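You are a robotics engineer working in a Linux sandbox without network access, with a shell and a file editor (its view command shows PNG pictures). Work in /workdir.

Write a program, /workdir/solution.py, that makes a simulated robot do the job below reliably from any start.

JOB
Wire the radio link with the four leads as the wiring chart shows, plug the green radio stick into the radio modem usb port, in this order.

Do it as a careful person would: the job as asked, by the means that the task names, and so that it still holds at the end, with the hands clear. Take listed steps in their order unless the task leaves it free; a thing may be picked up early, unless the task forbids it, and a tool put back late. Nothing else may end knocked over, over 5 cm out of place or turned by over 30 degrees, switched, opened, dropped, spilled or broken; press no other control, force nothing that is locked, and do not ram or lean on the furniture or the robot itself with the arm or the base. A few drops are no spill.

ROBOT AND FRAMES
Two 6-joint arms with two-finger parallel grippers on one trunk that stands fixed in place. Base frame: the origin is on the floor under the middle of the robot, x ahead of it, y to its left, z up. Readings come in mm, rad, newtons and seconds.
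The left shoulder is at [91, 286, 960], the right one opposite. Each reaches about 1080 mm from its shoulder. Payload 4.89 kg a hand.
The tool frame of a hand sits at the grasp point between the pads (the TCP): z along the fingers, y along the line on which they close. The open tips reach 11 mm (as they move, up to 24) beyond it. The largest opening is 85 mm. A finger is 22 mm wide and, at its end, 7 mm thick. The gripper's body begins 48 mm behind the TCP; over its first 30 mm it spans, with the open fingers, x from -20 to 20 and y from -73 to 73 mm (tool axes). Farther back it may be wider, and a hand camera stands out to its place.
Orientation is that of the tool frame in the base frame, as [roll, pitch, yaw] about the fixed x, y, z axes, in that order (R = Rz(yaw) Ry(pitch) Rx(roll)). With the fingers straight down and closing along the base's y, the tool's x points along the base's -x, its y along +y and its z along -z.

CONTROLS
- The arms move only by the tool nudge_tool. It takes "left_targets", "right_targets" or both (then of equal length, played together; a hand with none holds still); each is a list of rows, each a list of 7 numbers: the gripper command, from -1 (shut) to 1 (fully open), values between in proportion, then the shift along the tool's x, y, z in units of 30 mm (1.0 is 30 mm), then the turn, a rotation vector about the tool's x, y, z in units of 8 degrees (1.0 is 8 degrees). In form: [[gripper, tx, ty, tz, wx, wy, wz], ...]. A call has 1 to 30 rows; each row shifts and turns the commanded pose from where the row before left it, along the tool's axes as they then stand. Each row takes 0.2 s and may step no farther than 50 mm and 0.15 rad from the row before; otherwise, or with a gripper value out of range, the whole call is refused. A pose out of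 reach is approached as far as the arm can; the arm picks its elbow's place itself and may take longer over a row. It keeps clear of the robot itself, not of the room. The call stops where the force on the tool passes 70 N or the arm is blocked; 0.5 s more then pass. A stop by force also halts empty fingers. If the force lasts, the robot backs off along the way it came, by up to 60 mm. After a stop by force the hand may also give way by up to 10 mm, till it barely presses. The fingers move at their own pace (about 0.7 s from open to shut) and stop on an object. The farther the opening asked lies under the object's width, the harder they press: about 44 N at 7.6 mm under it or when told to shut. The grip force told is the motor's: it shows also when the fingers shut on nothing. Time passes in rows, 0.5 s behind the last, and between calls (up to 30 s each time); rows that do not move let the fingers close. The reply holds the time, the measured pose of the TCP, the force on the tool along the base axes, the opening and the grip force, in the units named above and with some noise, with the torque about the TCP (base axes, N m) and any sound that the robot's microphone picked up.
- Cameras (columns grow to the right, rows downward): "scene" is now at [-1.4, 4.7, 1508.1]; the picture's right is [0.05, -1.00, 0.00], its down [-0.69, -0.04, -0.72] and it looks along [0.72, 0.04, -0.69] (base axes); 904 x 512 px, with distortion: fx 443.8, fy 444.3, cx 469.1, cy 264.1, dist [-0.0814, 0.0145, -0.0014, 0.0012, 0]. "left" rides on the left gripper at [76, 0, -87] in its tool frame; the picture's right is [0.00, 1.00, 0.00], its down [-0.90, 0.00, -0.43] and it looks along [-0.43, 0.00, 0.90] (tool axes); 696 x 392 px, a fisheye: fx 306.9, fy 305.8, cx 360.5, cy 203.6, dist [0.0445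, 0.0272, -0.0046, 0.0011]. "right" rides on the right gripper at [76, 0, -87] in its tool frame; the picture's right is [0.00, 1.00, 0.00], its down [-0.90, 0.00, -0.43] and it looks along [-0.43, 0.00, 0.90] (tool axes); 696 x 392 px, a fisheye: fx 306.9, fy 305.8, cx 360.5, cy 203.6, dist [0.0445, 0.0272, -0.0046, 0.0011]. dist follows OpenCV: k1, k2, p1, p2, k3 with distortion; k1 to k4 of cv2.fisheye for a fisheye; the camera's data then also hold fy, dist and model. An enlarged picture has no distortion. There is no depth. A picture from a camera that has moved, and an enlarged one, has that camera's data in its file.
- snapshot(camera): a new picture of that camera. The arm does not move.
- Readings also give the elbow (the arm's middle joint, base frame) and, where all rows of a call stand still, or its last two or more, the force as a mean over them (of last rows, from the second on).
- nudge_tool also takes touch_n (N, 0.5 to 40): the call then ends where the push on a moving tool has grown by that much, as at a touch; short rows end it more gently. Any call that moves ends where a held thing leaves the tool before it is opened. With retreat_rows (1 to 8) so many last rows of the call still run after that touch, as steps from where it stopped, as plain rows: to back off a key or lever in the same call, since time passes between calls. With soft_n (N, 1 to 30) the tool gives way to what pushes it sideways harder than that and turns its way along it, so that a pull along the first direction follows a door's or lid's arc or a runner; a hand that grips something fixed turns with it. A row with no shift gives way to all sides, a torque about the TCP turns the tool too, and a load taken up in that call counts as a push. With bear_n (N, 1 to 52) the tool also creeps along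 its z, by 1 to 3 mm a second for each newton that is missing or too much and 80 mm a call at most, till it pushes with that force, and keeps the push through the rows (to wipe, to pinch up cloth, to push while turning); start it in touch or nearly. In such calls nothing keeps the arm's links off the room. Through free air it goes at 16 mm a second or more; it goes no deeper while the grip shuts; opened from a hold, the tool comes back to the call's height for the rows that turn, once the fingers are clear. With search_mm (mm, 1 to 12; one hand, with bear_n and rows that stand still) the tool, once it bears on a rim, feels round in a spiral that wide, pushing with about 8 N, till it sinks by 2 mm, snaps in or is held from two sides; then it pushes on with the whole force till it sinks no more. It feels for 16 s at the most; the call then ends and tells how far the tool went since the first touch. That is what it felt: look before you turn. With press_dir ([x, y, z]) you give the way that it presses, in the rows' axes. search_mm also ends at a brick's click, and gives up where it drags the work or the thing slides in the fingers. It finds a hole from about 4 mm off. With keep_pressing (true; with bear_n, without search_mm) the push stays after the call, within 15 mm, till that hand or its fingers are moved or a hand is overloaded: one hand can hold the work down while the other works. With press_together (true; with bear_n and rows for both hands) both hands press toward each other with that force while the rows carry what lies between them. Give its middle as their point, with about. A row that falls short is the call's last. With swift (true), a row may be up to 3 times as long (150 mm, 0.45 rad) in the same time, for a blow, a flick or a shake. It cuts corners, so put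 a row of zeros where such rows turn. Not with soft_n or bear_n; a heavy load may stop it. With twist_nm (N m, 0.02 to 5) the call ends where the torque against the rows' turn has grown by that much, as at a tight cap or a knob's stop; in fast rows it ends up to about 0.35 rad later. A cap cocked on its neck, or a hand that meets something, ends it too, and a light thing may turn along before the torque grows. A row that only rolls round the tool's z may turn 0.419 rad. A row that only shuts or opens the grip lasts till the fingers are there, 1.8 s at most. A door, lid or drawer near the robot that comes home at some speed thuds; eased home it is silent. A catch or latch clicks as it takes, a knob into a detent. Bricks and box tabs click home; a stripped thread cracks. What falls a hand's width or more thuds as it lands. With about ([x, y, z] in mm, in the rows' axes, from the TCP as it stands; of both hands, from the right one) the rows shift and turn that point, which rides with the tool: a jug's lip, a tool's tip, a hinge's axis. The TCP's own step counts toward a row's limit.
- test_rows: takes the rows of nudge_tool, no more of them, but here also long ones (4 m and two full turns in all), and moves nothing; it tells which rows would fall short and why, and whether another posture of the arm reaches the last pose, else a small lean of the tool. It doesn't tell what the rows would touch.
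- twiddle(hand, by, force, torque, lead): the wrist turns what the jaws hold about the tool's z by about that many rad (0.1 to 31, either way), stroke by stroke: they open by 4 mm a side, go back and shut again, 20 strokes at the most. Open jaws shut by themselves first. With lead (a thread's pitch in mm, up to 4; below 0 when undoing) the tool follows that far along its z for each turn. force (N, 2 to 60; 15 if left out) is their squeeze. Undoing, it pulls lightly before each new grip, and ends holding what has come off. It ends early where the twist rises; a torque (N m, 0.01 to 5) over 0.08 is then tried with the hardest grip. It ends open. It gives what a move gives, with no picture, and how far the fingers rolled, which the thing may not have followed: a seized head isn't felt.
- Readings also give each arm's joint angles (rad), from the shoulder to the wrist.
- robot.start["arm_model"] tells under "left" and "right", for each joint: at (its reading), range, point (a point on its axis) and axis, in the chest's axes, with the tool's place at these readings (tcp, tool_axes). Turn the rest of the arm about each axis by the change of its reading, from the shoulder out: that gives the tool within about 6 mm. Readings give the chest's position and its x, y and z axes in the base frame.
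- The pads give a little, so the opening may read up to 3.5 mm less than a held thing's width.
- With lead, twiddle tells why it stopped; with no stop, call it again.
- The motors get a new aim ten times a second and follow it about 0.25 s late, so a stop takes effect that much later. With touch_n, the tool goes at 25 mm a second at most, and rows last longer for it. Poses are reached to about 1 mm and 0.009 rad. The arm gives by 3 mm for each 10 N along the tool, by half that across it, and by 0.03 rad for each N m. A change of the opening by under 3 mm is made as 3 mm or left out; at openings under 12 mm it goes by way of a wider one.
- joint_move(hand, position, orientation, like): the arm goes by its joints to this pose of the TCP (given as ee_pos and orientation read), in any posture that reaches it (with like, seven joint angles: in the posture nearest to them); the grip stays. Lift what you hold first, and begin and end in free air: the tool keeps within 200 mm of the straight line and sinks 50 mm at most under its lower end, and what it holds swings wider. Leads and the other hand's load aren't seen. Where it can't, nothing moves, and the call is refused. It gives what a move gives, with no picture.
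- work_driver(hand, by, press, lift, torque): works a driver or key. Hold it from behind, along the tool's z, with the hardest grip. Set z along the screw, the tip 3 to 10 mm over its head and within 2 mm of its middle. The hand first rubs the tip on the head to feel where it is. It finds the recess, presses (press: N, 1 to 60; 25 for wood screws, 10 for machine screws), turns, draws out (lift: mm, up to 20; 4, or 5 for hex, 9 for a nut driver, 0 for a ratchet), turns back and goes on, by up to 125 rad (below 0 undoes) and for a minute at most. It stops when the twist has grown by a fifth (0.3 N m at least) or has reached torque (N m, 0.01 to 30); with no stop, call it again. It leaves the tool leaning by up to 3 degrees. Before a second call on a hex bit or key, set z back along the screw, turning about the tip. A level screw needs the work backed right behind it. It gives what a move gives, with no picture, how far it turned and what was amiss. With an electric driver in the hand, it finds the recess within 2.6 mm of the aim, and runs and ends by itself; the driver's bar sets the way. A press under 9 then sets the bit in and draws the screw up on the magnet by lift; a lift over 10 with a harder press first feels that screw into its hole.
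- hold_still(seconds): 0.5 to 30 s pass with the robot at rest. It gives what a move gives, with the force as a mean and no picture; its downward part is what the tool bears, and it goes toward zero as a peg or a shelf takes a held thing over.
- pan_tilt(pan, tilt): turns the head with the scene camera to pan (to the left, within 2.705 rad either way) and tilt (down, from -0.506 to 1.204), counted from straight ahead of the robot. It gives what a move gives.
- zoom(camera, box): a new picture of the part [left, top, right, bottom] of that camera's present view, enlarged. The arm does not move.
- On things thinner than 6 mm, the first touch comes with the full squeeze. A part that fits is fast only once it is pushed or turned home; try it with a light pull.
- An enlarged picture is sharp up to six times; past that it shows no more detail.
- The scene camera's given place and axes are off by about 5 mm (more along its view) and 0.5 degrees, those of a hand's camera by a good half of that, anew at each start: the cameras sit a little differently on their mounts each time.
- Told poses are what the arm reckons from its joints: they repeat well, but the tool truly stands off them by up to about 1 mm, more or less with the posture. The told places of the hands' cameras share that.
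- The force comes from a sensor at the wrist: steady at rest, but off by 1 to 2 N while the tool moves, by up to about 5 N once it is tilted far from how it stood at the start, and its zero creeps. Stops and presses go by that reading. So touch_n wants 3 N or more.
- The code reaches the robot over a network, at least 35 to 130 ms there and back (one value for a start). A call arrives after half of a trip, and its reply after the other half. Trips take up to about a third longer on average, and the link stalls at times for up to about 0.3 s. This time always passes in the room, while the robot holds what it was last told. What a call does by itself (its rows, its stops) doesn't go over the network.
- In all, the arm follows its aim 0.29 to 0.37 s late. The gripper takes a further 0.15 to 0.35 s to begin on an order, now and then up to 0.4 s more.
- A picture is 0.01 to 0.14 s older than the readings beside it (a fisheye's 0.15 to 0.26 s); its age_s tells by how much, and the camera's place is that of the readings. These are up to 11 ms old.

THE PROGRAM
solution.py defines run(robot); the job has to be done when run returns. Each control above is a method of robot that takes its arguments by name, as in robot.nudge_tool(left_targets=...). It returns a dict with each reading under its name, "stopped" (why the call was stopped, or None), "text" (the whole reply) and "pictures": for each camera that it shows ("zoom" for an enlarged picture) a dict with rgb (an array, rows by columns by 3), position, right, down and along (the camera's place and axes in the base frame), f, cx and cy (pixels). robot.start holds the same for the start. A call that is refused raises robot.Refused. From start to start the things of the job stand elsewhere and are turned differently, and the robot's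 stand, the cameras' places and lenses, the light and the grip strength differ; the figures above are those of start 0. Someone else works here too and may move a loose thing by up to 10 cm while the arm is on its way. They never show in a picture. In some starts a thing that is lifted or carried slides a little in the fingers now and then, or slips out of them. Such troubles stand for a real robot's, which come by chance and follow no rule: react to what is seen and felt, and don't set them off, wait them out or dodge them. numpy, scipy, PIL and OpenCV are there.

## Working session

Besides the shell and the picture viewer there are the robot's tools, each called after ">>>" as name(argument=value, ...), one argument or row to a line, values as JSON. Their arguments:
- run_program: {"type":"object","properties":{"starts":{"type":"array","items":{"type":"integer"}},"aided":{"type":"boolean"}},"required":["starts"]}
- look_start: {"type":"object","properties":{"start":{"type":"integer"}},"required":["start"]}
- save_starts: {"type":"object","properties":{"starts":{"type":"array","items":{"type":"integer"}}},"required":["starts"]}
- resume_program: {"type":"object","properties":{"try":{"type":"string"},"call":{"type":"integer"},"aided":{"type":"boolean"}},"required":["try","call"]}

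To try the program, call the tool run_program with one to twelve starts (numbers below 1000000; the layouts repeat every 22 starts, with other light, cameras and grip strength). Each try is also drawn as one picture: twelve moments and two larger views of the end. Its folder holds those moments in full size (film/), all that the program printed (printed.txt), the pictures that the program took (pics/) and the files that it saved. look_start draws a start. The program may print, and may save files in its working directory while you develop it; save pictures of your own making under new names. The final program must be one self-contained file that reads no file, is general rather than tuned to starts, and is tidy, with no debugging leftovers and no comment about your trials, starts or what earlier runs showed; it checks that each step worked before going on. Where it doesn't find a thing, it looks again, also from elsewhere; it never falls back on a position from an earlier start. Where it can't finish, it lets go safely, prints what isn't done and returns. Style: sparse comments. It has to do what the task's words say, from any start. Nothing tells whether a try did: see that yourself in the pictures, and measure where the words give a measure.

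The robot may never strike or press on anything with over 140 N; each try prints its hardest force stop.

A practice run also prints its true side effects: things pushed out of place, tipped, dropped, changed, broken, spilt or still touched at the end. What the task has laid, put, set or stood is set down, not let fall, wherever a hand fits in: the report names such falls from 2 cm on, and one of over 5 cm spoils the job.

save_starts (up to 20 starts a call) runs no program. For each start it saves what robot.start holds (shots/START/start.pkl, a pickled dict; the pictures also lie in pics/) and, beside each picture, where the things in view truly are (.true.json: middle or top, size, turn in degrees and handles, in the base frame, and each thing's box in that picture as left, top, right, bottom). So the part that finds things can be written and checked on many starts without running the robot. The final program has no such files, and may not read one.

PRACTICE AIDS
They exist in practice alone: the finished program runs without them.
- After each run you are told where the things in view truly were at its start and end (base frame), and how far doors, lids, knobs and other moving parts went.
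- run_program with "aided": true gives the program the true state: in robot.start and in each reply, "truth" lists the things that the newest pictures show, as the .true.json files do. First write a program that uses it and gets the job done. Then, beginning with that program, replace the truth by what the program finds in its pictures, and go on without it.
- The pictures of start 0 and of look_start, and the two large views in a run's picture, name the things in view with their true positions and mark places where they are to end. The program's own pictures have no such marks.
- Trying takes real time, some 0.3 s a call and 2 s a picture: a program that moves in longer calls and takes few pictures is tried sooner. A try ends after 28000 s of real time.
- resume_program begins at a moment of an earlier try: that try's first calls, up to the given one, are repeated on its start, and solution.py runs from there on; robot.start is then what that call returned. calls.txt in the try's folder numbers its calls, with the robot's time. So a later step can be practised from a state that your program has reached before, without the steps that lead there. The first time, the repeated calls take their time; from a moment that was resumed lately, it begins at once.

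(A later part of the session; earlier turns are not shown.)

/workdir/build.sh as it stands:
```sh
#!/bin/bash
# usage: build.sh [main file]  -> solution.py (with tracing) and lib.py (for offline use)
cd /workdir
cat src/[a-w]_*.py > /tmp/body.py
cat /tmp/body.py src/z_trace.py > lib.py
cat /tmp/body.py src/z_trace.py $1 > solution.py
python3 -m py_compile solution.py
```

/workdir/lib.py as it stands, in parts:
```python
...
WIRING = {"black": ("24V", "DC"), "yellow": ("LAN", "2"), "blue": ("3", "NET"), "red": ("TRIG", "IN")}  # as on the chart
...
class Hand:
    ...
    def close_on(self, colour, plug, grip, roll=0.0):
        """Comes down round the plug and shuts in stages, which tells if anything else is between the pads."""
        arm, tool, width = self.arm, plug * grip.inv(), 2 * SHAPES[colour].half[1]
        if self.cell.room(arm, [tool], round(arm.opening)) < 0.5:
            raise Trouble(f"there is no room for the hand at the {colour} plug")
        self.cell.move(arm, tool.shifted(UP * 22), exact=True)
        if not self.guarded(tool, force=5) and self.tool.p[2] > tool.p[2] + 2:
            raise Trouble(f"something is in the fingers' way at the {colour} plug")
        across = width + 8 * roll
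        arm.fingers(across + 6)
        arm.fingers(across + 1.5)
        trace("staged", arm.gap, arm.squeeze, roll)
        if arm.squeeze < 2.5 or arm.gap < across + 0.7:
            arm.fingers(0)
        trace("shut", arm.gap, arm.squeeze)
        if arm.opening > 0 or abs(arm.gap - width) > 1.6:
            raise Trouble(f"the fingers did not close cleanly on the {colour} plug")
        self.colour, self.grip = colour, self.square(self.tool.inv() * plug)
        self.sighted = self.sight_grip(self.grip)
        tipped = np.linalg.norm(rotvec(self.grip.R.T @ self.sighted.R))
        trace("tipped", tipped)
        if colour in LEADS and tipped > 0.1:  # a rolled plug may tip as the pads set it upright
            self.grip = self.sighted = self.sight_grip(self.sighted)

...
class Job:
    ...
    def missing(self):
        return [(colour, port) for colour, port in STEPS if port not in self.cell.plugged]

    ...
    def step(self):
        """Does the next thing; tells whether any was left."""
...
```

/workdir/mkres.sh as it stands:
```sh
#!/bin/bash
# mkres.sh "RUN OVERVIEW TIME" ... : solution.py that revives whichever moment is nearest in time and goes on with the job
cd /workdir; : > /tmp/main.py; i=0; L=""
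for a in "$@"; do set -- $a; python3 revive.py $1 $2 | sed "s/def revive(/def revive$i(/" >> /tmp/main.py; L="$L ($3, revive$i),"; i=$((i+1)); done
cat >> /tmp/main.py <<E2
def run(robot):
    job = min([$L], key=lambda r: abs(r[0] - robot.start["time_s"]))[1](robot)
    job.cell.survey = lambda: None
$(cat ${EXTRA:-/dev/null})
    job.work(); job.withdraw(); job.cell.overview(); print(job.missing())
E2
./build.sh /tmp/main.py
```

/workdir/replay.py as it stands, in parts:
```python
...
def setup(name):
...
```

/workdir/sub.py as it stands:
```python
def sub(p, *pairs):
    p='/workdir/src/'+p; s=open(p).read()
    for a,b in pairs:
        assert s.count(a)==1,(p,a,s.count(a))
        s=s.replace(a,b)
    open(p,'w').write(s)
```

```bash
cd /workdir && for s in 132 147; do echo == $s; grep -nE "^(staged|shut|tipped|fit black|slip|press|push)" runs/047_start$s/log.txt | head -40 | cut -c1-150; done; grep -n "trace(" src/h_hand.py | cut -c1-140
```

```text
== 132
194:fit black 1.00 [2.0 2.6 -0.1] [-2.9 1.3 6.6]
197:fit black 1.00 [-0.2 -0.1 -0.8] [0.2 0.2 0.5]
203:staged 17.00 0.10 0.00
205:shut 15.90 42.80
206:fit black 1.00 [0.7 -0.0 -0.3] [-0.1 0.4 0.1]
207:tipped 0.01
209:fit black 1.00 [-0.2 -0.1 -0.0] [-0.1 0.8 -0.0]
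210:slip 0.16 [-0.2 0.0 -0.0] [0.0 0.8 0.0]
212:fit black 0.97 [-0.6 -0.1 -0.0] [-0.0 0.7 -0.1]
213:slip 0.42 [-0.6 0.0 -0.0] [0.0 0.7 0.0]
217:pushed 15.00 False False [-4.6 0.7 -0.1] [-0.0 0.5 0.3] [-0.1 2.6 0.5]
219:pushed 46.00 False True [1.4 0.7 -0.3] [0.0 1.8 0.3] [-0.3 5.9 0.5]
231:fit black 1.00 [1.4 0.8 -0.8] [-0.0 0.5 -4.3]
237:staged 17.80 0.00 0.00
239:shut 15.90 42.40
240:fit black 0.97 [-0.0 -0.3 -0.0] [-0.0 1.1 0.3]
241:tipped 0.02
243:fit black 1.00 [-0.0 -0.4 0.6] [-0.1 0.3 0.3]
244:slip 0.43 [-0.0 0.0 0.6] [0.0 0.3 0.0]
246:fit black 1.00 [0.2 -0.0 0.2] [-0.1 0.0 0.2]
247:slip 0.32 [0.2 0.0 0.2] [0.0 0.0 0.0]
251:pushed 15.00 False False [-5.3 0.6 0.0] [0.2 0.5 0.3] [-1.0 2.1 0.6]
253:pushed 46.00 False True [1.2 0.5 -0.2] [0.3 1.9 0.3] [0.2 7.0 0.8]
271:staged 17.80 0.00 0.00
273:shut 15.90 42.90
275:tipped 0.00
278:slip 0.12 [0.0 0.0 -0.2] [0.0 0.4 0.0]
281:slip 0.30 [0.5 0.0 -0.0] [0.0 -0.0 0.0]
285:pushed 15.00 False False [-4.9 0.5 -0.1] [0.2 0.4 0.1] [-0.9 2.1 0.3]
287:pushed 46.00 False True [1.6 0.4 -0.1] [0.5 1.9 0.1] [0.0 7.0 1.8]
304:staged 17.80 0.10 0.00
306:shut 15.90 42.90
308:tipped 0.01
311:slip 2.16 [-1.1 0.0 -1.6] [0.0 -9.1 0.0]
314:slip 0.53 [0.8 0.0 -1.3] [0.0 -3.7 0.0]
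318:pushed 15.00 False False [-12.3 -0.1 0.9] [0.3 0.4 0.2] [0.1 2.4 1.0]
320:pushed 15.00 True False [-9.3 0.6 -1.7] [-2.4 0.9 0.5] [0.5 1.4 -0.1]
323:slip 0.49 [0.9 0.0 -1.5] [0.0 -3.3 0.0]
326:slip 0.69 [0.4 0.0 -1.5] [0.0 -3.4 0.0]
329:pushed 15.00 True False [-7.0 0.9 1.1] [-0.1 5.3 -0.2] [-1.3 0.2 -0.3]
== 147
172:fit black 1.00 [2.1 2.0 -0.1] [-3.0 0.5 6.3]
175:fit black 1.00 [0.5 0.0 -0.6] [0.2 0.1 0.4]
181:staged 16.80 0.10 0.00
183:shut 16.00 40.90
184:fit black 1.00 [0.4 0.1 -0.3] [0.1 -0.5 0.0]
185:tipped 0.01
187:fit black 1.00 [-0.8 0.0 -0.1] [0.0 1.3 0.1]
188:slip 0.59 [-0.8 0.0 -0.1] [0.0 1.3 0.0]
190:fit black 1.00 [-0.8 0.2 -0.2] [0.1 0.8 -0.2]
191:slip 0.72 [-0.8 0.0 -0.2] [0.0 0.8 0.0]
194:pushed 15.00 False False [-3.3 -0.2 0.2] [-0.4 0.8 0.1] [1.3 5.5 0.6]
196:pushed 46.00 False True [2.1 -0.2 -0.2] [-0.3 2.1 0.0] [0.0 7.8 -0.2]
208:fit black 0.94 [1.7 0.7 0.8] [7.4 1.5 0.6]
214:staged 18.80 0.10 0.13
216:shut 16.00 40.70
217:fit black 0.95 [0.9 -0.4 0.7] [0.0 5.0 0.2]
218:tipped 0.09
220:fit black 1.00 [0.4 0.0 0.4] [0.0 -0.0 0.1]
221:slip 0.52 [0.4 0.0 0.4] [0.0 -0.0 0.0]
223:fit black 1.00 [0.1 0.1 0.0] [0.1 0.3 0.0]
224:slip 0.08 [0.1 0.0 0.0] [0.0 0.3 0.0]
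228:pushed 15.00 False False [-4.5 -0.5 0.9] [-0.0 0.5 -0.1] [1.1 2.8 0.6]
230:pushed 46.00 False False [-0.1 -0.3 0.3] [0.1 1.5 -0.1] [0.9 5.5 0.7]
232:fit black 1.00 [-0.9 -0.2 0.1] [0.1 0.2 0.2]
233:slip 0.37 [-0.9 0.0 0.1] [0.0 0.2 0.0]
235:fit black 1.00 [-0.8 -0.1 0.5] [0.1 0.2 0.2]
236:slip 0.05 [-0.8 0.0 0.5] [0.0 0.2 0.0]
240:pushed 15.00 True False [-3.9 0.1 2.5] [-0.4 5.9 -0.9] [1.1 0.6 0.2]
242:pushed 46.00 False False [-2.8 -0.5 2.9] [-0.4 7.9 -0.9] [0.6 8.1 0.4]
244:fit black 1.00 [-1.3 0.0 0.3] [-0.0 -1.0 0.2]
245:slip 0.49 [-1.3 0.0 0.3] [0.0 -1.0 0.0]
247:fit black 1.00 [-1.3 0.0 -0.1] [0.0 -0.8 0.2]
248:slip 0.83 [-1.3 0.0 -0.1] [0.0 -0.8 0.0]
252:pushed 15.00 True False [-2.1 -0.4 -0.6] [0.0 1.9 0.3] [1.1 1.9 0.6]
254:pushed 46.00 False True [3.6 -0.7 -2.1] [0.1 3.4 0.2] [0.1 6.0 0.0]
272:staged 17.60 0.00 0.00
274:shut 16.00 40.30
276:tipped 0.00
279:slip 0.28 [0.2 0.0 0.2] [0.0 -0.1 0.0]
282:slip 0.02 [0.1 0.0 -0.0] [0.0 0.0 0.0]
81:        trace("fit", colour, best[1], best[0] and (guess.inv() * bench.inv() * best[0]).p,
109:        trace("staged", arm.gap, arm.squeeze, roll)
112:        trace("shut", arm.gap, arm.squeeze)
118:        trace("tipped", tipped)
139:        trace("slip", moved, slip.p, np.degrees(rotvec(slip.R)))
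166:        trace("pushed", force, bool(options), self.arm.heard("snap"), self.plug.p - seat(self.colour, self.port).p, np.degrees(rotvec(se
235:        trace("cord", colour, max(found)[0], match, shift, turn)
253:        trace("tips", self.tool.p[2] - tool.p[2])
258:        trace("pinched", arm.gap, arm.squeeze)
```

```bash
cd /workdir && python3 - <<'E'
from sub import sub
sub('h_hand.py',('tipped > 0.1:','tipped > 0.055:'))
E
./build.sh
cat > mkover.py <<'E'
# mkover.py RUN PORT... : writes over99.pkl for a tidy run (calibration replayed from its pictures)
import sys,pickle
from replay import *
lib.trace=lambda *a: None
job,plan,scenes=setup(sys.argv[1]+'$'); c=job.cell
plugged={p:[col for col,ps in WIRING.items() if p in ps][0] for p in sys.argv[2:]}
pickle.dump((c.bench.p,c.bench.heading,c.mounts,plugged),open(f'runs/{sys.argv[1]}/over99.pkl','wb')); print(plugged)
E
grep -n "^WIRING" -A2 lib.py; python3 mkover.py 046_start132 24V; python3 mkover.py 046_start147 24V; sed -n 140,160p runs/046_start147/calls.txt | tr '\n' ';'
cat > /tmp/extra.py <<'E'
    job.step(); print(job.missing()); return
E

```

```text
162:WIRING = {"black": ("24V", "DC"), "yellow": ("LAN", "2"), "blue": ("3", "NET"), "red": ("TRIG", "IN")}  # as on the chart
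163-STICK_PORT = "USB"
164-USUAL_BENCH_HEIGHT, BENCH_COLOUR = 740.0, (145, 145, 147)
{'24V': 'black'}
{'24V': 'black'}
140 368.1 s nudge_tool;141 369.6 s nudge_tool;142 373.5 s nudge_tool;143 374.3 s nudge_tool;144 374.4 s zoom;145 374.4 s zoom;146 374.5 s zoom;147 384.5 s nudge_tool;148 384.6 s zoom;149 387.0 s nudge_tool;150 387.8 s nudge_tool;151 389.4 s nudge_tool;152 390.6 s nudge_tool;153 396.3 s nudge_tool;154 397.5 s nudge_tool;155 397.6 s zoom;156 404.6 s nudge_tool;157 404.7 s zoom;158 406.1 s nudge_tool;159 406.1 s zoom;160 407.1 s nudge_tool;
```

```bash
cd /workdir && EXTRA=/tmp/extra.py ./mkres.sh "046_start132 99 442.6" "046_start147 99 374.3" && tail -8 solution.py
```

```text
        arm.joints = {"left": [-0.23, 0.183, 0.0, 1.702, 1.885, 1.571, -0.229], "right": [0.379, 0.227, 0.0, 1.426, 1.655, 1.569, 0.38]}[side]
    return job

def run(robot):
    job = min([ (442.6, revive0), (374.3, revive1),], key=lambda r: abs(r[0] - robot.start["time_s"]))[1](robot)
    job.cell.survey = lambda: None
    job.step(); print(job.missing()); return
    job.work(); job.withdraw(); job.cell.overview(); print(job.missing())
```

>>> resume_program(
  try="046_start132",
  call=158,
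)

```text
start 132: the program ran to its end; ended at 481 s after 29 calls; force stops 0; side effects: none; picture: runs/048_start132/film.png
truly, at the start (base frame, mm): blue network lead middle [738.0, 422.0, 743.0]; blue network plug middle [855.0, 400.0, 747.0], turned -127.0 degrees; blue network plug middle [792.0, 317.0, 747.0], turned -127.0 degrees; red trigger lead middle [682.0, 144.0, 743.0]; red trigger plug middle [783.0, 205.0, 747.0], turned -85.0 degrees; red trigger plug middle [793.0, 101.0, 747.0], turned -85.0 degrees; black power lead middle [613.0, 73.0, 744.0]; black power plug middle [705.0, 147.0, 748.0], turned -76.0 degrees; black power plug middle [726.0, 46.0, 747.0], turned -75.0 degrees; yellow network lead middle [682.0, -231.0, 743.0]; yellow network plug middle [772.0, -155.0, 747.0], turned -76.0 degrees; yellow network plug middle [798.0, -256.0, 747.0], turned -76.0 degrees; green radio stick middle [998.0, 486.0, 748.0], turned -68.0 degrees; yellow cleaning cloth middle [819.0, 708.0, 851.0], its own corners [[948.0, 849.0, 851.0], [688.0, 839.0, 851.0], [695.0, 576.0, 851.0], [954.0, 586.0, 852.0]], 100% lying open
truly, at the end (base frame, mm): blue network lead middle [682.0, 1.0, 743.0]; blue network plug middle [783.0, 46.0, 747.0], turned -94.0 degrees; blue network plug middle [793.0, -36.0, 747.0], turned -83.0 degrees; red trigger lead middle [682.0, -155.0, 743.0]; red trigger plug middle [787.0, -101.0, 747.0], turned -89.0 degrees; red trigger plug middle [790.0, -193.0, 747.0], turned -82.0 degrees; black power lead middle [778.0, 313.0, 760.0]; black power plug middle [879.0, 338.0, 780.0], turned -90.0 degrees; black power plug middle [879.0, 268.0, 780.0], turned -90.0 degrees; yellow network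 lead middle [683.0, 149.0, 743.0]; yellow network plug middle [792.0, 200.0, 747.0], turned -90.0 degrees; yellow network plug middle [786.0, 99.0, 747.0], turned -87.0 degrees; radio modem usb port middle [901.0, 227.0, 780.0], turned -90.0 degrees; yellow cleaning cloth middle [819.0, 708.0, 851.0], its own corners [[948.0, 849.0, 851.0], [688.0, 839.0, 851.0], [695.0, 576.0, 851.0], [954.0, 586.0, 852.0]], 100% lying open
truly, parts that move: top tool drawer unit drawer slides from 0 (shut) to 405 (open) mm: 0 at the start, 0 to 0 on the way, 0 at the end; second tool drawer unit drawer slides from 0 (shut) to 405 (open) mm: 0 at the start, 0 to 0 on the way, 0 at the end
[('yellow', 'LAN'), ('yellow', '2'), ('blue', '3'), ('blue', 'NET'), ('red', 'TRIG'), ('red', 'IN'), ('green', 'USB')]
```

>>> resume_program(
  try="046_start147",
  call=143,
)

```text
start 147: the program ran to its end; ended at 410 s after 28 calls; force stops 0; side effects: none; picture: runs/049_start147/film.png
truly, at the start (base frame, mm): blue network lead middle [700.0, 333.0, 743.0]; blue network plug middle [805.0, 388.0, 747.0], turned -88.0 degrees; blue network plug middle [808.0, 284.0, 747.0], turned -88.0 degrees; red trigger lead middle [730.0, 0.0, 743.0]; red trigger plug middle [809.0, 92.0, 747.0], turned -62.0 degrees; red trigger plug middle [845.0, -5.0, 747.0], turned -66.0 degrees; black power lead middle [632.0, 2.0, 744.0]; black power plug middle [725.0, 72.0, 747.0], turned -80.0 degrees; black power plug middle [745.0, -33.0, 748.0], turned -81.0 degrees; yellow network lead middle [664.0, -206.0, 743.0]; yellow network plug middle [728.0, -106.0, 747.0], turned -58.0 degrees; yellow network plug middle [782.0, -194.0, 747.0], turned -58.0 degrees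; green radio stick middle [938.0, 437.0, 748.0], turned -104.0 degrees; yellow cleaning cloth middle [819.0, 708.0, 851.0], its own corners [[948.0, 849.0, 851.0], [688.0, 839.0, 851.0], [695.0, 576.0, 851.0], [954.0, 586.0, 852.0]], 100% lying open
truly, at the end (base frame, mm): blue network lead middle [682.0, 2.0, 743.0]; blue network plug middle [783.0, 57.0, 747.0], turned -90.0 degrees; blue network plug middle [794.0, -39.0, 747.0], turned -84.0 degrees; red trigger lead middle [682.0, -160.0, 743.0]; red trigger plug middle [787.0, -114.0, 747.0], turned -93.0 degrees; red trigger plug middle [790.0, -212.0, 747.0], turned -90.0 degrees; black power lead middle [778.0, 315.0, 760.0]; black power plug middle [879.0, 338.0, 780.0], turned -90.0 degrees; black power plug middle [879.0, 268.0, 780.0], turned -90.0 degrees; yellow network lead middle [688.0, 165.0, 744.0]; yellow network plug middle [803.0, 206.0, 747.0], turned -93.0 degrees; yellow network plug middle [786.0, 110.0, 747.0], turned -91.0 degrees; green radio stick middle [938.0, 437.0, 748.0], turned -104.0 degrees; radio modem usb port middle [901.0, 227.0, 780.0], turned -90.0 degrees; yellow cleaning cloth middle [819.0, 708.0, 851.0], its own corners [[948.0, 849.0, 851.0], [688.0, 839.0, 851.0], [695.0, 576.0, 851.0], [954.0, 586.0, 852.0]], 100% lying open
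truly, parts that move: top tool drawer unit drawer slides from 0 (shut) to 405 (open) mm: 0 at the start, 0 to 0 on the way, 0 at the end; second tool drawer unit drawer slides from 0 (shut) to 405 (open) mm: 0 at the start, 0 to 0 on the way, 0 at the end
[('yellow', 'LAN'), ('yellow', '2'), ('blue', '3'), ('blue', 'NET'), ('red', 'TRIG'), ('red', 'IN'), ('green', 'USB')]
```

```bash
cd /workdir && for r in 048_start132 049_start147; do echo == $r; grep -E "^(staged|shut|tipped|fit |slip|press|push)" runs/$r/log.txt | cut -c1-150; done
```

```text
== 048_start132
fit black 1.00 [-1.8 1.6 1.7] [25.4 1.1 3.1]
staged 20.70 0.30 0.43
shut 15.90 42.90
fit black 0.93 [2.4 -0.6 1.0] [-0.0 7.2 0.9]
tipped 0.13
fit black 1.00 [-0.4 -0.6 0.3] [-0.1 0.5 0.8]
fit black 0.69 [-1.4 -0.3 0.0] [-0.0 -4.5 0.1]
slip 0.94 [-1.4 0.0 0.0] [0.0 -4.5 0.0]
fit black 1.00 [0.3 -0.7 0.9] [0.1 5.1 0.4]
slip 1.07 [0.3 0.0 0.9] [0.0 5.1 0.0]
fit black 1.00 [-0.8 -0.7 0.6] [-0.0 1.1 0.9]
slip 0.19 [-0.8 0.0 0.6] [0.0 1.1 0.0]
fit black 0.62 [-0.5 -0.2 0.3] [-0.1 0.0 -0.1]
slip 0.03 [-0.5 0.0 0.3] [0.0 0.0 0.0]
pushed 15.00 False False [-4.9 0.8 0.5] [-0.0 0.4 0.4] [-1.5 2.4 0.1]
pushed 46.00 False True [1.3 0.9 0.0] [0.1 1.7 0.3] [-0.2 5.9 0.6]
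== 049_start147
fit black 1.00 [-2.3 0.5 2.3] [14.9 3.3 4.3]
fit black 1.00 [1.5 0.7 1.6] [22.7 -0.8 0.3]
staged 20.80 0.60 0.39
shut 16.00 41.60
fit black 1.00 [0.8 -0.5 0.5] [-0.1 5.5 0.8]
tipped 0.10
fit black 1.00 [-0.3 -0.4 0.3] [-0.0 0.4 0.8]
fit black 1.00 [-1.0 -0.4 0.7] [-0.0 0.8 0.7]
slip 0.10 [-1.0 0.0 0.7] [0.0 0.8 0.0]
fit black 1.00 [-0.9 -0.6 0.4] [-0.0 1.3 0.6]
slip 0.22 [-0.9 0.0 0.4] [0.0 1.3 0.0]
pushed 15.00 False False [-3.1 -0.5 0.0] [-0.2 0.6 0.1] [0.8 4.3 0.5]
pushed 46.00 False True [3.3 -0.7 -0.8] [-0.1 1.8 0.1] [1.0 7.7 0.8]
```

```bash
cd /workdir && python3 final.py && cp solution.py old/final_050.py && rm -rf old/src_050 && cp -r src old/src_050 && diff old/final_046.py solution.py
```

```text
unused global _
unused global _
unused global _
undefined set()
1699 lines; over 125: []
[]
1185c1185
<         """Goes over the plug and gives its pose as seen from there, or None."""
---
>         """Goes over the plug and gives its upright pose as seen from there, or None, and how far it lies rolled."""
1193c1193
<             return None
---
>             return None, 0.0
1195c1195
<         return lying(colour, plug, pitch if abs(pitch) > 0.05 else 0.0)
---
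>         return lying(colour, plug, pitch if abs(pitch) > 0.05 else 0.0), abs(plug.R[2, 1])
1197c1197
<     def close_on(self, colour, plug, grip):
---
>     def close_on(self, colour, plug, grip, roll=0.0):
1205,1207c1205,1208
<         arm.fingers(width + 6)
<         arm.fingers(width + 1.5)
<         if arm.squeeze < 2.5 or arm.gap < width + 0.7:
---
>         across = width + 8 * roll
>         arm.fingers(across + 6)
>         arm.fingers(across + 1.5)
>         if arm.squeeze < 2.5 or arm.gap < across + 0.7:
1212a1214,1216
>         tipped = np.linalg.norm(rotvec(self.grip.R.T @ self.sighted.R))
>         if colour in LEADS and tipped > 0.055:  # a rolled plug may tip as the pads set it upright
>             self.grip = self.sighted = self.sight_grip(self.sighted)
1494c1498
<             plug = hand.hover_over(colour, guess, grip)
---
>             plug, roll = hand.hover_over(colour, guess, grip)
1502c1506
<                 hand.close_on(colour, plug, grip)
---
>                 hand.close_on(colour, plug, grip, roll)
```

>>> run_program(
  starts=[154,169,156,157,158,160,161,162,165,166,170,175],
)

```text
start 154: the program ran to its end; ended at 899 s after 427 calls; force stops 0; side effects: none; picture: runs/050_start154/film.png
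truly, at the start (base frame, mm): blue network lead middle [738.0, 422.0, 743.0]; blue network plug middle [855.0, 400.0, 747.0], turned -127.0 degrees; blue network plug middle [792.0, 317.0, 747.0], turned -127.0 degrees; red trigger lead middle [682.0, 144.0, 743.0]; red trigger plug middle [783.0, 205.0, 747.0], turned -85.0 degrees; red trigger plug middle [793.0, 101.0, 747.0], turned -85.0 degrees; black power lead middle [613.0, 73.0, 744.0]; black power plug middle [705.0, 147.0, 748.0], turned -76.0 degrees; black power plug middle [726.0, 46.0, 747.0], turned -75.0 degrees; yellow network lead middle [682.0, -231.0, 743.0]; yellow network plug middle [772.0, -155.0, 747.0], turned -76.0 degrees; yellow network plug middle [798.0, -256.0, 747.0], turned -76.0 degrees; green radio stick middle [998.0, 486.0, 748.0], turned -68.0 degrees; yellow cleaning cloth middle [819.0, 708.0, 851.0], its own corners [[948.0, 849.0, 851.0], [688.0, 839.0, 851.0], [695.0, 576.0, 851.0], [954.0, 586.0, 852.0]], 100% lying open
truly, at the end (base frame, mm): blue network lead middle [776.0, -14.0, 763.0]; blue network plug middle [880.0, 41.0, 780.0], turned -90.0 degrees; blue network plug middle [880.0, -68.0, 780.0], turned -90.0 degrees; red trigger lead middle [776.0, -149.0, 761.0]; red trigger plug middle [881.0, -112.0, 780.0], turned -90.0 degrees; red trigger plug middle [881.0, -186.0, 780.0], turned -90.0 degrees; black power lead middle [777.0, 309.0, 761.0]; black power plug middle [879.0, 338.0, 780.0], turned -90.0 degrees; black power plug middle [879.0, 268.0, 781.0], turned -90.0 degrees; yellow network lead middle [777.0, 134.0, 761.0]; yellow network plug middle [881.0, 186.0, 780.0], turned -90.0 degrees; yellow network plug middle [880.0, 81.0, 780.0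], turned -90.0 degrees; green radio stick middle [865.0, 227.0, 780.0], turned -90.0 degrees; radio modem usb port middle [901.0, 227.0, 780.0], turned -90.0 degrees
truly, parts that move: top tool drawer unit drawer slides from 0 (shut) to 405 (open) mm: 0 at the start, 0 to 0 on the way, 0 at the end

start 169: the program ran to its end; ended at 788 s after 406 calls; force stops 0; side effects: none; picture: runs/050_start169/film.png
truly, at the start (base frame, mm): blue network lead middle [700.0, 333.0, 743.0]; blue network plug middle [805.0, 388.0, 747.0], turned -88.0 degrees; blue network plug middle [808.0, 284.0, 747.0], turned -88.0 degrees; red trigger lead middle [730.0, 0.0, 743.0]; red trigger plug middle [809.0, 92.0, 747.0], turned -62.0 degrees; red trigger plug middle [845.0, -5.0, 747.0], turned -66.0 degrees; black power lead middle [632.0, 2.0, 744.0]; black power plug middle [725.0, 72.0, 747.0], turned -80.0 degrees; black power plug middle [745.0, -33.0, 748.0], turned -81.0 degrees; yellow network lead middle [664.0, -206.0, 743.0]; yellow network plug middle [728.0, -106.0, 747.0], turned -58.0 degrees; yellow network plug middle [782.0, -194.0, 747.0], turned -58.0 degrees; green radio stick middle [938.0, 437.0, 748.0], turned -104.0 degrees
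truly, at the end (base frame, mm): blue network lead middle [777.0, -14.0, 760.0]; blue network plug middle [881.0, 41.0, 780.0], turned -90.0 degrees; blue network plug middle [880.0, -68.0, 780.0], turned -90.0 degrees; red trigger lead middle [776.0, -149.0, 761.0]; red trigger plug middle [881.0, -112.0, 780.0], turned -90.0 degrees; red trigger plug middle [881.0, -186.0, 780.0], turned -90.0 degrees; black power lead middle [778.0, 314.0, 760.0]; black power plug middle [879.0, 338.0, 780.0], turned -90.0 degrees; black power plug middle [879.0, 268.0, 780.0], turned -90.0 degrees; yellow network lead middle [777.0, 134.0, 761.0]; yellow network plug middle [881.0, 185.0, 780.0], turned -90.0 degrees; yellow network plug middle [881.0, 81.0, 780.0], turned -90.0 degrees; green radio stick middle [865.0, 226.0, 780.0], turned -90.0 degrees; radio modem usb port middle [901.0, 227.0, 780.0], turned -90.0 degrees
truly, parts that move: top tool drawer unit drawer slides from 0 (shut) to 405 (open) mm: 0 at the start, 0 to 0 on the way, 0 at the end

start 156: the program ran to its end; ended at 1081 s after 535 calls; force stops 0; side effects: none; picture: runs/050_start156/film.png
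truly, at the start (base frame, mm): blue network lead middle [718.0, 351.0, 743.0]; blue network plug middle [833.0, 380.0, 747.0], turned -102.0 degrees; blue network plug middle [812.0, 278.0, 747.0], turned -102.0 degrees; red trigger lead middle [678.0, 203.0, 743.0]; red trigger plug middle [794.0, 226.0, 747.0], turned -105.0 degrees; red trigger plug middle [767.0, 125.0, 747.0], turned -105.0 degrees; black power lead middle [711.0, 0.0, 743.0]; black power plug middle [822.0, 35.0, 747.0], turned -99.0 degrees; black power plug middle [807.0, -67.0, 747.0], turned -99.0 degrees; yellow network lead middle [597.0, -128.0, 742.0]; yellow network plug middle [714.0, -108.0, 747.0], turned -106.0 degrees; yellow network plug middle [685.0, -208.0, 747.0], turned -106.0 degrees; green radio stick middle [907.0, 463.0, 748.0], turned -107.0 degrees
truly, at the end (base frame, mm): blue network lead middle [791.0, -11.0, 776.0]; blue network plug middle [881.0, 41.0, 780.0], turned -90.0 degrees; blue network plug middle [880.0, -68.0, 780.0], turned -90.0 degrees; red trigger lead middle [776.0, -149.0, 760.0]; red trigger plug middle [881.0, -112.0, 780.0], turned -90.0 degrees; red trigger plug middle [881.0, -186.0, 780.0], turned -90.0 degrees; black power lead middle [776.0, 303.0, 761.0]; black power plug middle [879.0, 338.0, 780.0], turned -90.0 degrees; black power plug middle [879.0, 268.0, 780.0], turned -90.0 degrees; yellow network lead middle [777.0, 133.0, 766.0]; yellow network plug middle [880.0, 185.0, 780.0], turned -90.0 degrees; yellow network plug middle [881.0, 81.0, 780.0], turned -90.0 degrees; green radio stick middle [864.0, 226.0, 781.0], turned -90.0 degrees; radio modem usb port middle [901.0, 227.0, 780.0], turned -90.0 degrees
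truly, parts that move: top tool drawer unit drawer slides from 0 (shut) to 405 (open) mm: 0 at the start, 0 to 0 on the way, 0 at the end
Setback: a blue plug is nowhere to be seen
Setback: the blue cord is not where it was seen
Setback: the blue cord is not where it was seen
Setback: the blue cord is not where it was seen
Setback: the blue cord is not where it was seen
Setback: the blue plug is not properly in the hand

start 157: the program ran to its end; ended at 797 s after 391 calls; force stops 0; side effects: none; picture: runs/050_start157/film.png
truly, at the start (base frame, mm): blue network lead middle [670.0, 279.0, 743.0]; blue network plug middle [788.0, 263.0, 747.0], turned -124.0 degrees; blue network plug middle [730.0, 177.0, 747.0], turned -124.0 degrees; red trigger lead middle [713.0, 134.0, 748.0]; red trigger plug middle [814.0, 189.0, 747.0], turned -85.0 degrees; red trigger plug middle [823.0, 86.0, 747.0], turned -85.0 degrees; black power lead middle [719.0, 46.0, 743.0]; black power plug middle [834.0, 25.0, 747.0], turned -126.0 degrees; black power plug middle [772.0, -59.0, 747.0], turned -126.0 degrees; yellow network lead middle [611.0, -198.0, 743.0]; yellow network plug middle [694.0, -113.0, 747.0], turned -71.0 degrees; yellow network plug middle [729.0, -211.0, 747.0], turned -71.0 degrees; green radio stick middle [876.0, 489.0, 748.0], turned -75.0 degrees; yellow cleaning cloth middle [819.0, 708.0, 851.0], its own corners [[948.0, 849.0, 851.0], [688.0, 839.0, 851.0], [695.0, 576.0, 851.0], [954.0, 586.0, 852.0]], 100% lying open
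truly, at the end (base frame, mm): blue network lead middle [777.0, -14.0, 762.0]; blue network plug middle [881.0, 41.0, 780.0], turned -90.0 degrees; blue network plug middle [880.0, -68.0, 780.0], turned -90.0 degrees; red trigger lead middle [778.0, -143.0, 764.0]; red trigger plug middle [881.0, -112.0, 780.0], turned -90.0 degrees; red trigger plug middle [881.0, -186.0, 780.0], turned -90.0 degrees; black power lead middle [776.0, 303.0, 761.0]; black power plug middle [879.0, 338.0, 780.0], turned -90.0 degrees; black power plug middle [879.0, 268.0, 780.0], turned -90.0 degrees; yellow network lead middle [776.0, 134.0, 762.0]; yellow network plug middle [881.0, 185.0, 780.0], turned -90.0 degrees; yellow network plug middle [880.0, 81.0, 780.0], turned -90.0 degrees; green radio stick middle [865.0, 226.0, 780.0], turned -90.0 degrees; radio modem usb port middle [901.0, 227.0, 780.0], turned -90.0 degrees
truly, parts that move: top tool drawer unit drawer slides from 0 (shut) to 405 (open) mm: 0 at the start, 0 to 0 on the way, 0 at the end

start 158: the program ran to its end; ended at 846 s after 409 calls; force stops 0; side effects: none; picture: runs/050_start158/film.png
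truly, at the start (base frame, mm): blue network lead middle [686.0, 190.0, 745.0]; blue network plug middle [770.0, 271.0, 747.0], turned -69.0 degrees; blue network plug middle [805.0, 175.0, 747.0], turned -75.0 degrees; red trigger lead middle [701.0, 178.0, 743.0]; red trigger plug middle [812.0, 229.0, 747.0], turned -91.0 degrees; red trigger plug middle [802.0, 121.0, 747.0], turned -88.0 degrees; black power lead middle [695.0, -64.0, 743.0]; black power plug middle [772.0, 24.0, 747.0], turned -68.0 degrees; black power plug middle [812.0, -72.0, 747.0], turned -68.0 degrees; yellow network lead middle [614.0, -74.0, 743.0]; yellow network plug middle [726.0, -33.0, 748.0], turned -95.0 degrees; yellow network plug middle [714.0, -136.0, 747.0], turned -96.0 degrees; green radio stick middle [918.0, 484.0, 748.0], turned -71.0 degrees; yellow cleaning cloth middle [819.0, 708.0, 851.0], its own corners [[948.0, 849.0, 851.0], [688.0, 839.0, 851.0], [695.0, 576.0, 851.0], [954.0, 586.0, 852.0]], 100% lying open
truly, at the end (base frame, mm): blue network lead middle [777.0, -20.0, 760.0]; blue network plug middle [880.0, 41.0, 780.0], turned -90.0 degrees; blue network plug middle [881.0, -68.0, 780.0], turned -90.0 degrees; red trigger lead middle [776.0, -149.0, 761.0]; red trigger plug middle [881.0, -112.0, 780.0], turned -90.0 degrees; red trigger plug middle [881.0, -186.0, 780.0], turned -90.0 degrees; black power lead middle [776.0, 304.0, 760.0]; black power plug middle [879.0, 338.0, 780.0], turned -90.0 degrees; black power plug middle [879.0, 268.0, 780.0], turned -90.0 degrees; yellow network lead middle [777.0, 134.0, 760.0]; yellow network plug middle [881.0, 186.0, 780.0], turned -90.0 degrees; yellow network plug middle [880.0, 81.0, 779.0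], turned -90.0 degrees; green radio stick middle [865.0, 226.0, 780.0], turned -90.0 degrees; radio modem usb port middle [901.0, 227.0, 780.0], turned -90.0 degrees
truly, parts that move: top tool drawer unit drawer slides from 0 (shut) to 405 (open) mm: 0 at the start, 0 to 0 on the way, 0 at the end

start 160: the program ran to its end; ended at 877 s after 423 calls; force stops 0; side effects: none; picture: runs/050_start160/film.png
truly, at the start (base frame, mm): blue network lead middle [600.0, 242.0, 742.0]; blue network plug middle [703.0, 300.0, 747.0], turned -87.0 degrees; blue network plug middle [710.0, 196.0, 748.0], turned -87.0 degrees; red trigger lead middle [691.0, 168.0, 743.0]; red trigger plug middle [772.0, 255.0, 747.0], turned -69.0 degrees; red trigger plug middle [809.0, 158.0, 747.0], turned -69.0 degrees; black power lead middle [686.0, 37.0, 743.0]; black power plug middle [800.0, 62.0, 747.0], turned -104.0 degrees; black power plug middle [775.0, -39.0, 747.0], turned -104.0 degrees; yellow network lead middle [658.0, -221.0, 743.0]; yellow network plug middle [754.0, -151.0, 747.0], turned -79.0 degrees; yellow network plug middle [773.0, -253.0, 747.0], turned -79.0 degrees; green radio stick middle [877.0, 490.0, 748.0], turned -81.0 degrees
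truly, at the end (base frame, mm): blue network lead middle [777.0, -14.0, 763.0]; blue network plug middle [880.0, 41.0, 780.0], turned -90.0 degrees; blue network plug middle [880.0, -68.0, 780.0], turned -90.0 degrees; red trigger lead middle [776.0, -149.0, 763.0]; red trigger plug middle [881.0, -112.0, 780.0], turned -90.0 degrees; red trigger plug middle [881.0, -186.0, 780.0], turned -90.0 degrees; black power lead middle [776.0, 304.0, 762.0]; black power plug middle [879.0, 338.0, 780.0], turned -90.0 degrees; black power plug middle [879.0, 268.0, 780.0], turned -90.0 degrees; yellow network lead middle [777.0, 134.0, 761.0]; yellow network plug middle [881.0, 185.0, 780.0], turned -90.0 degrees; yellow network plug middle [880.0, 81.0, 780.0], turned -90.0 degrees; green radio stick middle [864.0, 226.0, 781.0], turned -90.0 degrees; radio modem usb port middle [901.0, 227.0, 780.0], turned -90.0 degrees
truly, parts that move: top tool drawer unit drawer slides from 0 (shut) to 405 (open) mm: 0 at the start, 0 to 0 on the way, 0 at the end

start 161: the program ran to its end; ended at 781 s after 389 calls; force stops 0; side effects: none; picture: runs/050_start161/film.png
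truly, at the start (base frame, mm): blue network lead middle [719.0, 354.0, 743.0]; blue network plug middle [815.0, 423.0, 747.0], turned -81.0 degrees; blue network plug middle [832.0, 320.0, 747.0], turned -81.0 degrees; red trigger lead middle [716.0, 227.0, 743.0]; red trigger plug middle [831.0, 259.0, 747.0], turned -100.0 degrees; red trigger plug middle [812.0, 156.0, 747.0], turned -100.0 degrees; black power lead middle [701.0, 38.0, 743.0]; black power plug middle [818.0, 47.0, 747.0], turned -112.0 degrees; black power plug middle [779.0, -50.0, 747.0], turned -112.0 degrees; yellow network lead middle [690.0, -214.0, 743.0]; yellow network plug middle [765.0, -122.0, 747.0], turned -65.0 degrees; yellow network plug middle [809.0, -217.0, 747.0], turned -65.0 degrees; green radio stick middle [876.0, 482.0, 748.0], turned -96.0 degrees; yellow cleaning cloth middle [819.0, 708.0, 851.0], its own corners [[948.0, 849.0, 851.0], [688.0, 839.0, 851.0], [695.0, 576.0, 851.0], [954.0, 586.0, 852.0]], 100% lying open
truly, at the end (base frame, mm): blue network lead middle [777.0, -13.0, 761.0]; blue network plug middle [881.0, 42.0, 780.0], turned -90.0 degrees; blue network plug middle [880.0, -68.0, 780.0], turned -90.0 degrees; red trigger lead middle [776.0, -149.0, 762.0]; red trigger plug middle [881.0, -112.0, 780.0], turned -90.0 degrees; red trigger plug middle [881.0, -186.0, 780.0], turned -90.0 degrees; black power lead middle [777.0, 303.0, 761.0]; black power plug middle [879.0, 338.0, 780.0], turned -90.0 degrees; black power plug middle [879.0, 268.0, 780.0], turned -90.0 degrees; yellow network lead middle [777.0, 134.0, 761.0]; yellow network plug middle [881.0, 186.0, 780.0], turned -90.0 degrees; yellow network plug middle [881.0, 82.0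, 780.0], turned -90.0 degrees; green radio stick middle [865.0, 227.0, 780.0], turned -90.0 degrees; radio modem usb port middle [901.0, 227.0, 780.0], turned -90.0 degrees
truly, parts that move: top tool drawer unit drawer slides from 0 (shut) to 405 (open) mm: 0 at the start, 0 to 0 on the way, 0 at the end

start 162: the program ran to its end; ended at 782 s after 390 calls; force stops 0; side effects: none; picture: runs/050_start162/film.png
truly, at the start (base frame, mm): blue network lead middle [696.0, 268.0, 743.0]; blue network plug middle [816.0, 272.0, 747.0], turned -113.0 degrees; blue network plug middle [767.0, 172.0, 747.0], turned -116.0 degrees; red trigger lead middle [709.0, 165.0, 745.0]; red trigger plug middle [816.0, 217.0, 747.0], turned -90.0 degrees; red trigger plug middle [816.0, 113.0, 747.0], turned -90.0 degrees; black power lead middle [727.0, -50.0, 743.0]; black power plug middle [793.0, 46.0, 747.0], turned -60.0 degrees; black power plug middle [844.0, -44.0, 747.0], turned -60.0 degrees; yellow network lead middle [673.0, -122.0, 745.0]; yellow network plug middle [791.0, -114.0, 747.0], turned -113.0 degrees; yellow network plug middle [751.0, -211.0, 747.0], turned -112.0 degrees; green radio stick middle [859.0, 481.0, 748.0], turned -117.0 degrees
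truly, at the end (base frame, mm): blue network lead middle [777.0, -14.0, 761.0]; blue network plug middle [881.0, 41.0, 780.0], turned -90.0 degrees; blue network plug middle [880.0, -68.0, 780.0], turned -90.0 degrees; red trigger lead middle [776.0, -149.0, 761.0]; red trigger plug middle [881.0, -112.0, 780.0], turned -90.0 degrees; red trigger plug middle [881.0, -186.0, 780.0], turned -90.0 degrees; black power lead middle [776.0, 303.0, 761.0]; black power plug middle [879.0, 338.0, 780.0], turned -90.0 degrees; black power plug middle [879.0, 268.0, 780.0], turned -90.0 degrees; yellow network lead middle [777.0, 133.0, 761.0]; yellow network plug middle [881.0, 185.0, 780.0], turned -90.0 degrees; yellow network plug middle [881.0, 81.0, 780.0], turned -90.0 degrees; green radio stick middle [865.0, 227.0, 780.0], turned -90.0 degrees; radio modem usb port middle [901.0, 227.0, 780.0], turned -90.0 degrees
truly, parts that move: top tool drawer unit drawer slides from 0 (shut) to 405 (open) mm: 0 at the start, 0 to 0 on the way, 0 at the end

start 165: the program ran to its end; ended at 751 s after 372 calls; force stops 0; side effects: none; picture: runs/050_start165/film.png
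truly, at the start (base frame, mm): blue network lead middle [678.0, 388.0, 743.0]; blue network plug middle [796.0, 401.0, 747.0], turned -110.0 degrees; blue network plug middle [760.0, 303.0, 747.0], turned -110.0 degrees; red trigger lead middle [739.0, 264.0, 743.0]; red trigger plug middle [844.0, 317.0, 747.0], turned -90.0 degrees; red trigger plug middle [846.0, 213.0, 747.0], turned -89.0 degrees; black power lead middle [721.0, -46.0, 743.0]; black power plug middle [816.0, 20.0, 747.0], turned -81.0 degrees; black power plug middle [832.0, -83.0, 747.0], turned -81.0 degrees; yellow network lead middle [638.0, -152.0, 743.0]; yellow network plug middle [756.0, -137.0, 747.0], turned -108.0 degrees; yellow network plug middle [723.0, -235.0, 747.0], turned -108.0 degrees; green radio stick middle [933.0, 465.0, 748.0], turned -97.0 degrees; yellow cleaning cloth middle [819.0, 708.0, 851.0], its own corners [[948.0, 849.0, 851.0], [688.0, 839.0, 851.0], [695.0, 576.0, 851.0], [954.0, 586.0, 852.0]], 100% lying open
truly, at the end (base frame, mm): blue network lead middle [777.0, -14.0, 763.0]; blue network plug middle [881.0, 41.0, 780.0], turned -90.0 degrees; blue network plug middle [881.0, -68.0, 780.0], turned -90.0 degrees; red trigger lead middle [776.0, -149.0, 760.0]; red trigger plug middle [881.0, -112.0, 780.0], turned -90.0 degrees; red trigger plug middle [881.0, -186.0, 780.0], turned -90.0 degrees; black power lead middle [776.0, 304.0, 761.0]; black power plug middle [879.0, 338.0, 780.0], turned -90.0 degrees; black power plug middle [879.0, 268.0, 780.0], turned -90.0 degrees; yellow network lead middle [777.0, 134.0, 761.0]; yellow network plug middle [881.0, 186.0, 780.0], turned -90.0 degrees; yellow network plug middle [881.0, 81.0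, 780.0], turned -90.0 degrees; green radio stick middle [865.0, 227.0, 780.0], turned -90.0 degrees; radio modem usb port middle [901.0, 227.0, 780.0], turned -90.0 degrees
truly, parts that move: top tool drawer unit drawer slides from 0 (shut) to 405 (open) mm: 0 at the start, 0 to 0 on the way, 0 at the end

start 166: the program ran to its end; ended at 774 s after 396 calls; force stops 0; side effects: none; picture: runs/050_start166/film.png
truly, at the start (base frame, mm): blue network lead middle [729.0, 256.0, 743.0]; blue network plug middle [847.0, 267.0, 747.0], turned -111.0 degrees; blue network plug middle [810.0, 170.0, 747.0], turned -111.0 degrees; red trigger lead middle [677.0, 155.0, 744.0]; red trigger plug middle [781.0, 212.0, 748.0], turned -85.0 degrees; red trigger plug middle [785.0, 108.0, 747.0], turned -87.0 degrees; black power lead middle [674.0, 18.0, 743.0]; black power plug middle [785.0, 54.0, 747.0], turned -98.0 degrees; black power plug middle [770.0, -49.0, 747.0], turned -98.0 degrees; yellow network lead middle [664.0, -162.0, 743.0]; yellow network plug middle [765.0, -99.0, 747.0], turned -84.0 degrees; yellow network plug middle [776.0, -202.0, 747.0], turned -84.0 degrees; green radio stick middle [863.0, 489.0, 748.0], turned -96.0 degrees
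truly, at the end (base frame, mm): blue network lead middle [776.0, -14.0, 765.0]; blue network plug middle [880.0, 42.0, 780.0], turned -90.0 degrees; blue network plug middle [880.0, -68.0, 781.0], turned -90.0 degrees; red trigger lead middle [776.0, -149.0, 761.0]; red trigger plug middle [881.0, -112.0, 780.0], turned -90.0 degrees; red trigger plug middle [881.0, -186.0, 780.0], turned -90.0 degrees; black power lead middle [777.0, 304.0, 761.0]; black power plug middle [879.0, 338.0, 780.0], turned -90.0 degrees; black power plug middle [879.0, 268.0, 780.0], turned -90.0 degrees; yellow network lead middle [776.0, 134.0, 764.0]; yellow network plug middle [881.0, 185.0, 780.0], turned -90.0 degrees; yellow network plug middle [880.0, 81.0, 780.0], turned -90.0 degrees; green radio stick middle [864.0, 226.0, 781.0], turned -90.0 degrees; radio modem usb port middle [901.0, 227.0, 780.0], turned -90.0 degrees
truly, parts that move: top tool drawer unit drawer slides from 0 (shut) to 405 (open) mm: 0 at the start, 0 to 0 on the way, 0 at the end

start 170: the program ran to its end; ended at 826 s after 428 calls; force stops 0; side effects: none; picture: runs/050_start170/film.png
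truly, at the start (base frame, mm): blue network lead middle [709.0, 378.0, 743.0]; blue network plug middle [822.0, 415.0, 747.0], turned -98.0 degrees; blue network plug middle [807.0, 312.0, 747.0], turned -98.0 degrees; red trigger lead middle [733.0, 78.0, 743.0]; red trigger plug middle [783.0, 186.0, 747.0], turned -50.0 degrees; red trigger plug middle [849.0, 106.0, 747.0], turned -50.0 degrees; black power lead middle [699.0, -44.0, 743.0]; black power plug middle [779.0, 32.0, 747.0], turned -66.0 degrees; black power plug middle [821.0, -63.0, 747.0], turned -66.0 degrees; yellow network lead middle [638.0, -162.0, 743.0]; yellow network plug middle [733.0, -92.0, 747.0], turned -80.0 degrees; yellow network plug middle [752.0, -194.0, 747.0], turned -80.0 degrees; green radio stick middle [913.0, 448.0, 748.0], turned -94.0 degrees; yellow cleaning cloth middle [819.0, 708.0, 851.0], its own corners [[948.0, 849.0, 851.0], [688.0, 839.0, 851.0], [695.0, 576.0, 851.0], [954.0, 586.0, 852.0]], 100% lying open
truly, at the end (base frame, mm): blue network lead middle [777.0, -16.0, 762.0]; blue network plug middle [880.0, 41.0, 780.0], turned -90.0 degrees; blue network plug middle [880.0, -68.0, 780.0], turned -90.0 degrees; red trigger lead middle [776.0, -149.0, 760.0]; red trigger plug middle [881.0, -112.0, 780.0], turned -90.0 degrees; red trigger plug middle [881.0, -186.0, 780.0], turned -90.0 degrees; black power lead middle [778.0, 320.0, 761.0]; black power plug middle [879.0, 338.0, 780.0], turned -90.0 degrees; black power plug middle [879.0, 268.0, 780.0], turned -90.0 degrees; yellow network lead middle [777.0, 134.0, 761.0]; yellow network plug middle [881.0, 185.0, 780.0], turned -90.0 degrees; yellow network plug middle [881.0, 81.0, 780.0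], turned -90.0 degrees; green radio stick middle [865.0, 226.0, 780.0], turned -90.0 degrees; radio modem usb port middle [901.0, 227.0, 780.0], turned -90.0 degrees
truly, parts that move: top tool drawer unit drawer slides from 0 (shut) to 405 (open) mm: 0 at the start, 0 to 0 on the way, 0 at the end
Setback: the green plug was caught or lost on its way

start 175: the program ran to its end; ended at 816 s after 400 calls; force stops 0; side effects: none; picture: runs/050_start175/film.png
truly, at the start (base frame, mm): blue network lead middle [710.0, 384.0, 743.0]; blue network plug middle [826.0, 360.0, 747.0], turned -128.0 degrees; blue network plug middle [762.0, 278.0, 747.0], turned -128.0 degrees; red trigger lead middle [731.0, 22.0, 745.0]; red trigger plug middle [822.0, 98.0, 747.0], turned -76.0 degrees; red trigger plug middle [848.0, -3.0, 747.0], turned -76.0 degrees; black power lead middle [734.0, 1.0, 743.0]; black power plug middle [838.0, 48.0, 747.0], turned -93.0 degrees; black power plug middle [839.0, -56.0, 747.0], turned -92.0 degrees; yellow network lead middle [652.0, -151.0, 743.0]; yellow network plug middle [769.0, -128.0, 747.0], turned -105.0 degrees; yellow network plug middle [742.0, -229.0, 747.0], turned -104.0 degrees; green radio stick middle [881.0, 436.0, 748.0], turned -73.0 degrees
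truly, at the end (base frame, mm): blue network lead middle [777.0, -13.0, 761.0]; blue network plug middle [881.0, 41.0, 780.0], turned -90.0 degrees; blue network plug middle [880.0, -68.0, 780.0], turned -90.0 degrees; red trigger lead middle [777.0, -144.0, 760.0]; red trigger plug middle [881.0, -112.0, 780.0], turned -90.0 degrees; red trigger plug middle [881.0, -186.0, 780.0], turned -90.0 degrees; black power lead middle [776.0, 303.0, 761.0]; black power plug middle [879.0, 338.0, 780.0], turned -90.0 degrees; black power plug middle [879.0, 268.0, 780.0], turned -90.0 degrees; yellow network lead middle [777.0, 134.0, 761.0]; yellow network plug middle [881.0, 185.0, 780.0], turned -90.0 degrees; yellow network plug middle [881.0, 81.0, 780.0], turned -90.0 degrees; green radio stick middle [865.0, 227.0, 780.0], turned -90.0 degrees; radio modem usb port middle [901.0, 227.0, 780.0], turned -90.0 degrees
truly, parts that move: top tool drawer unit drawer slides from 0 (shut) to 405 (open) mm: 0 at the start, 0 to 0 on the way, 0 at the end
```

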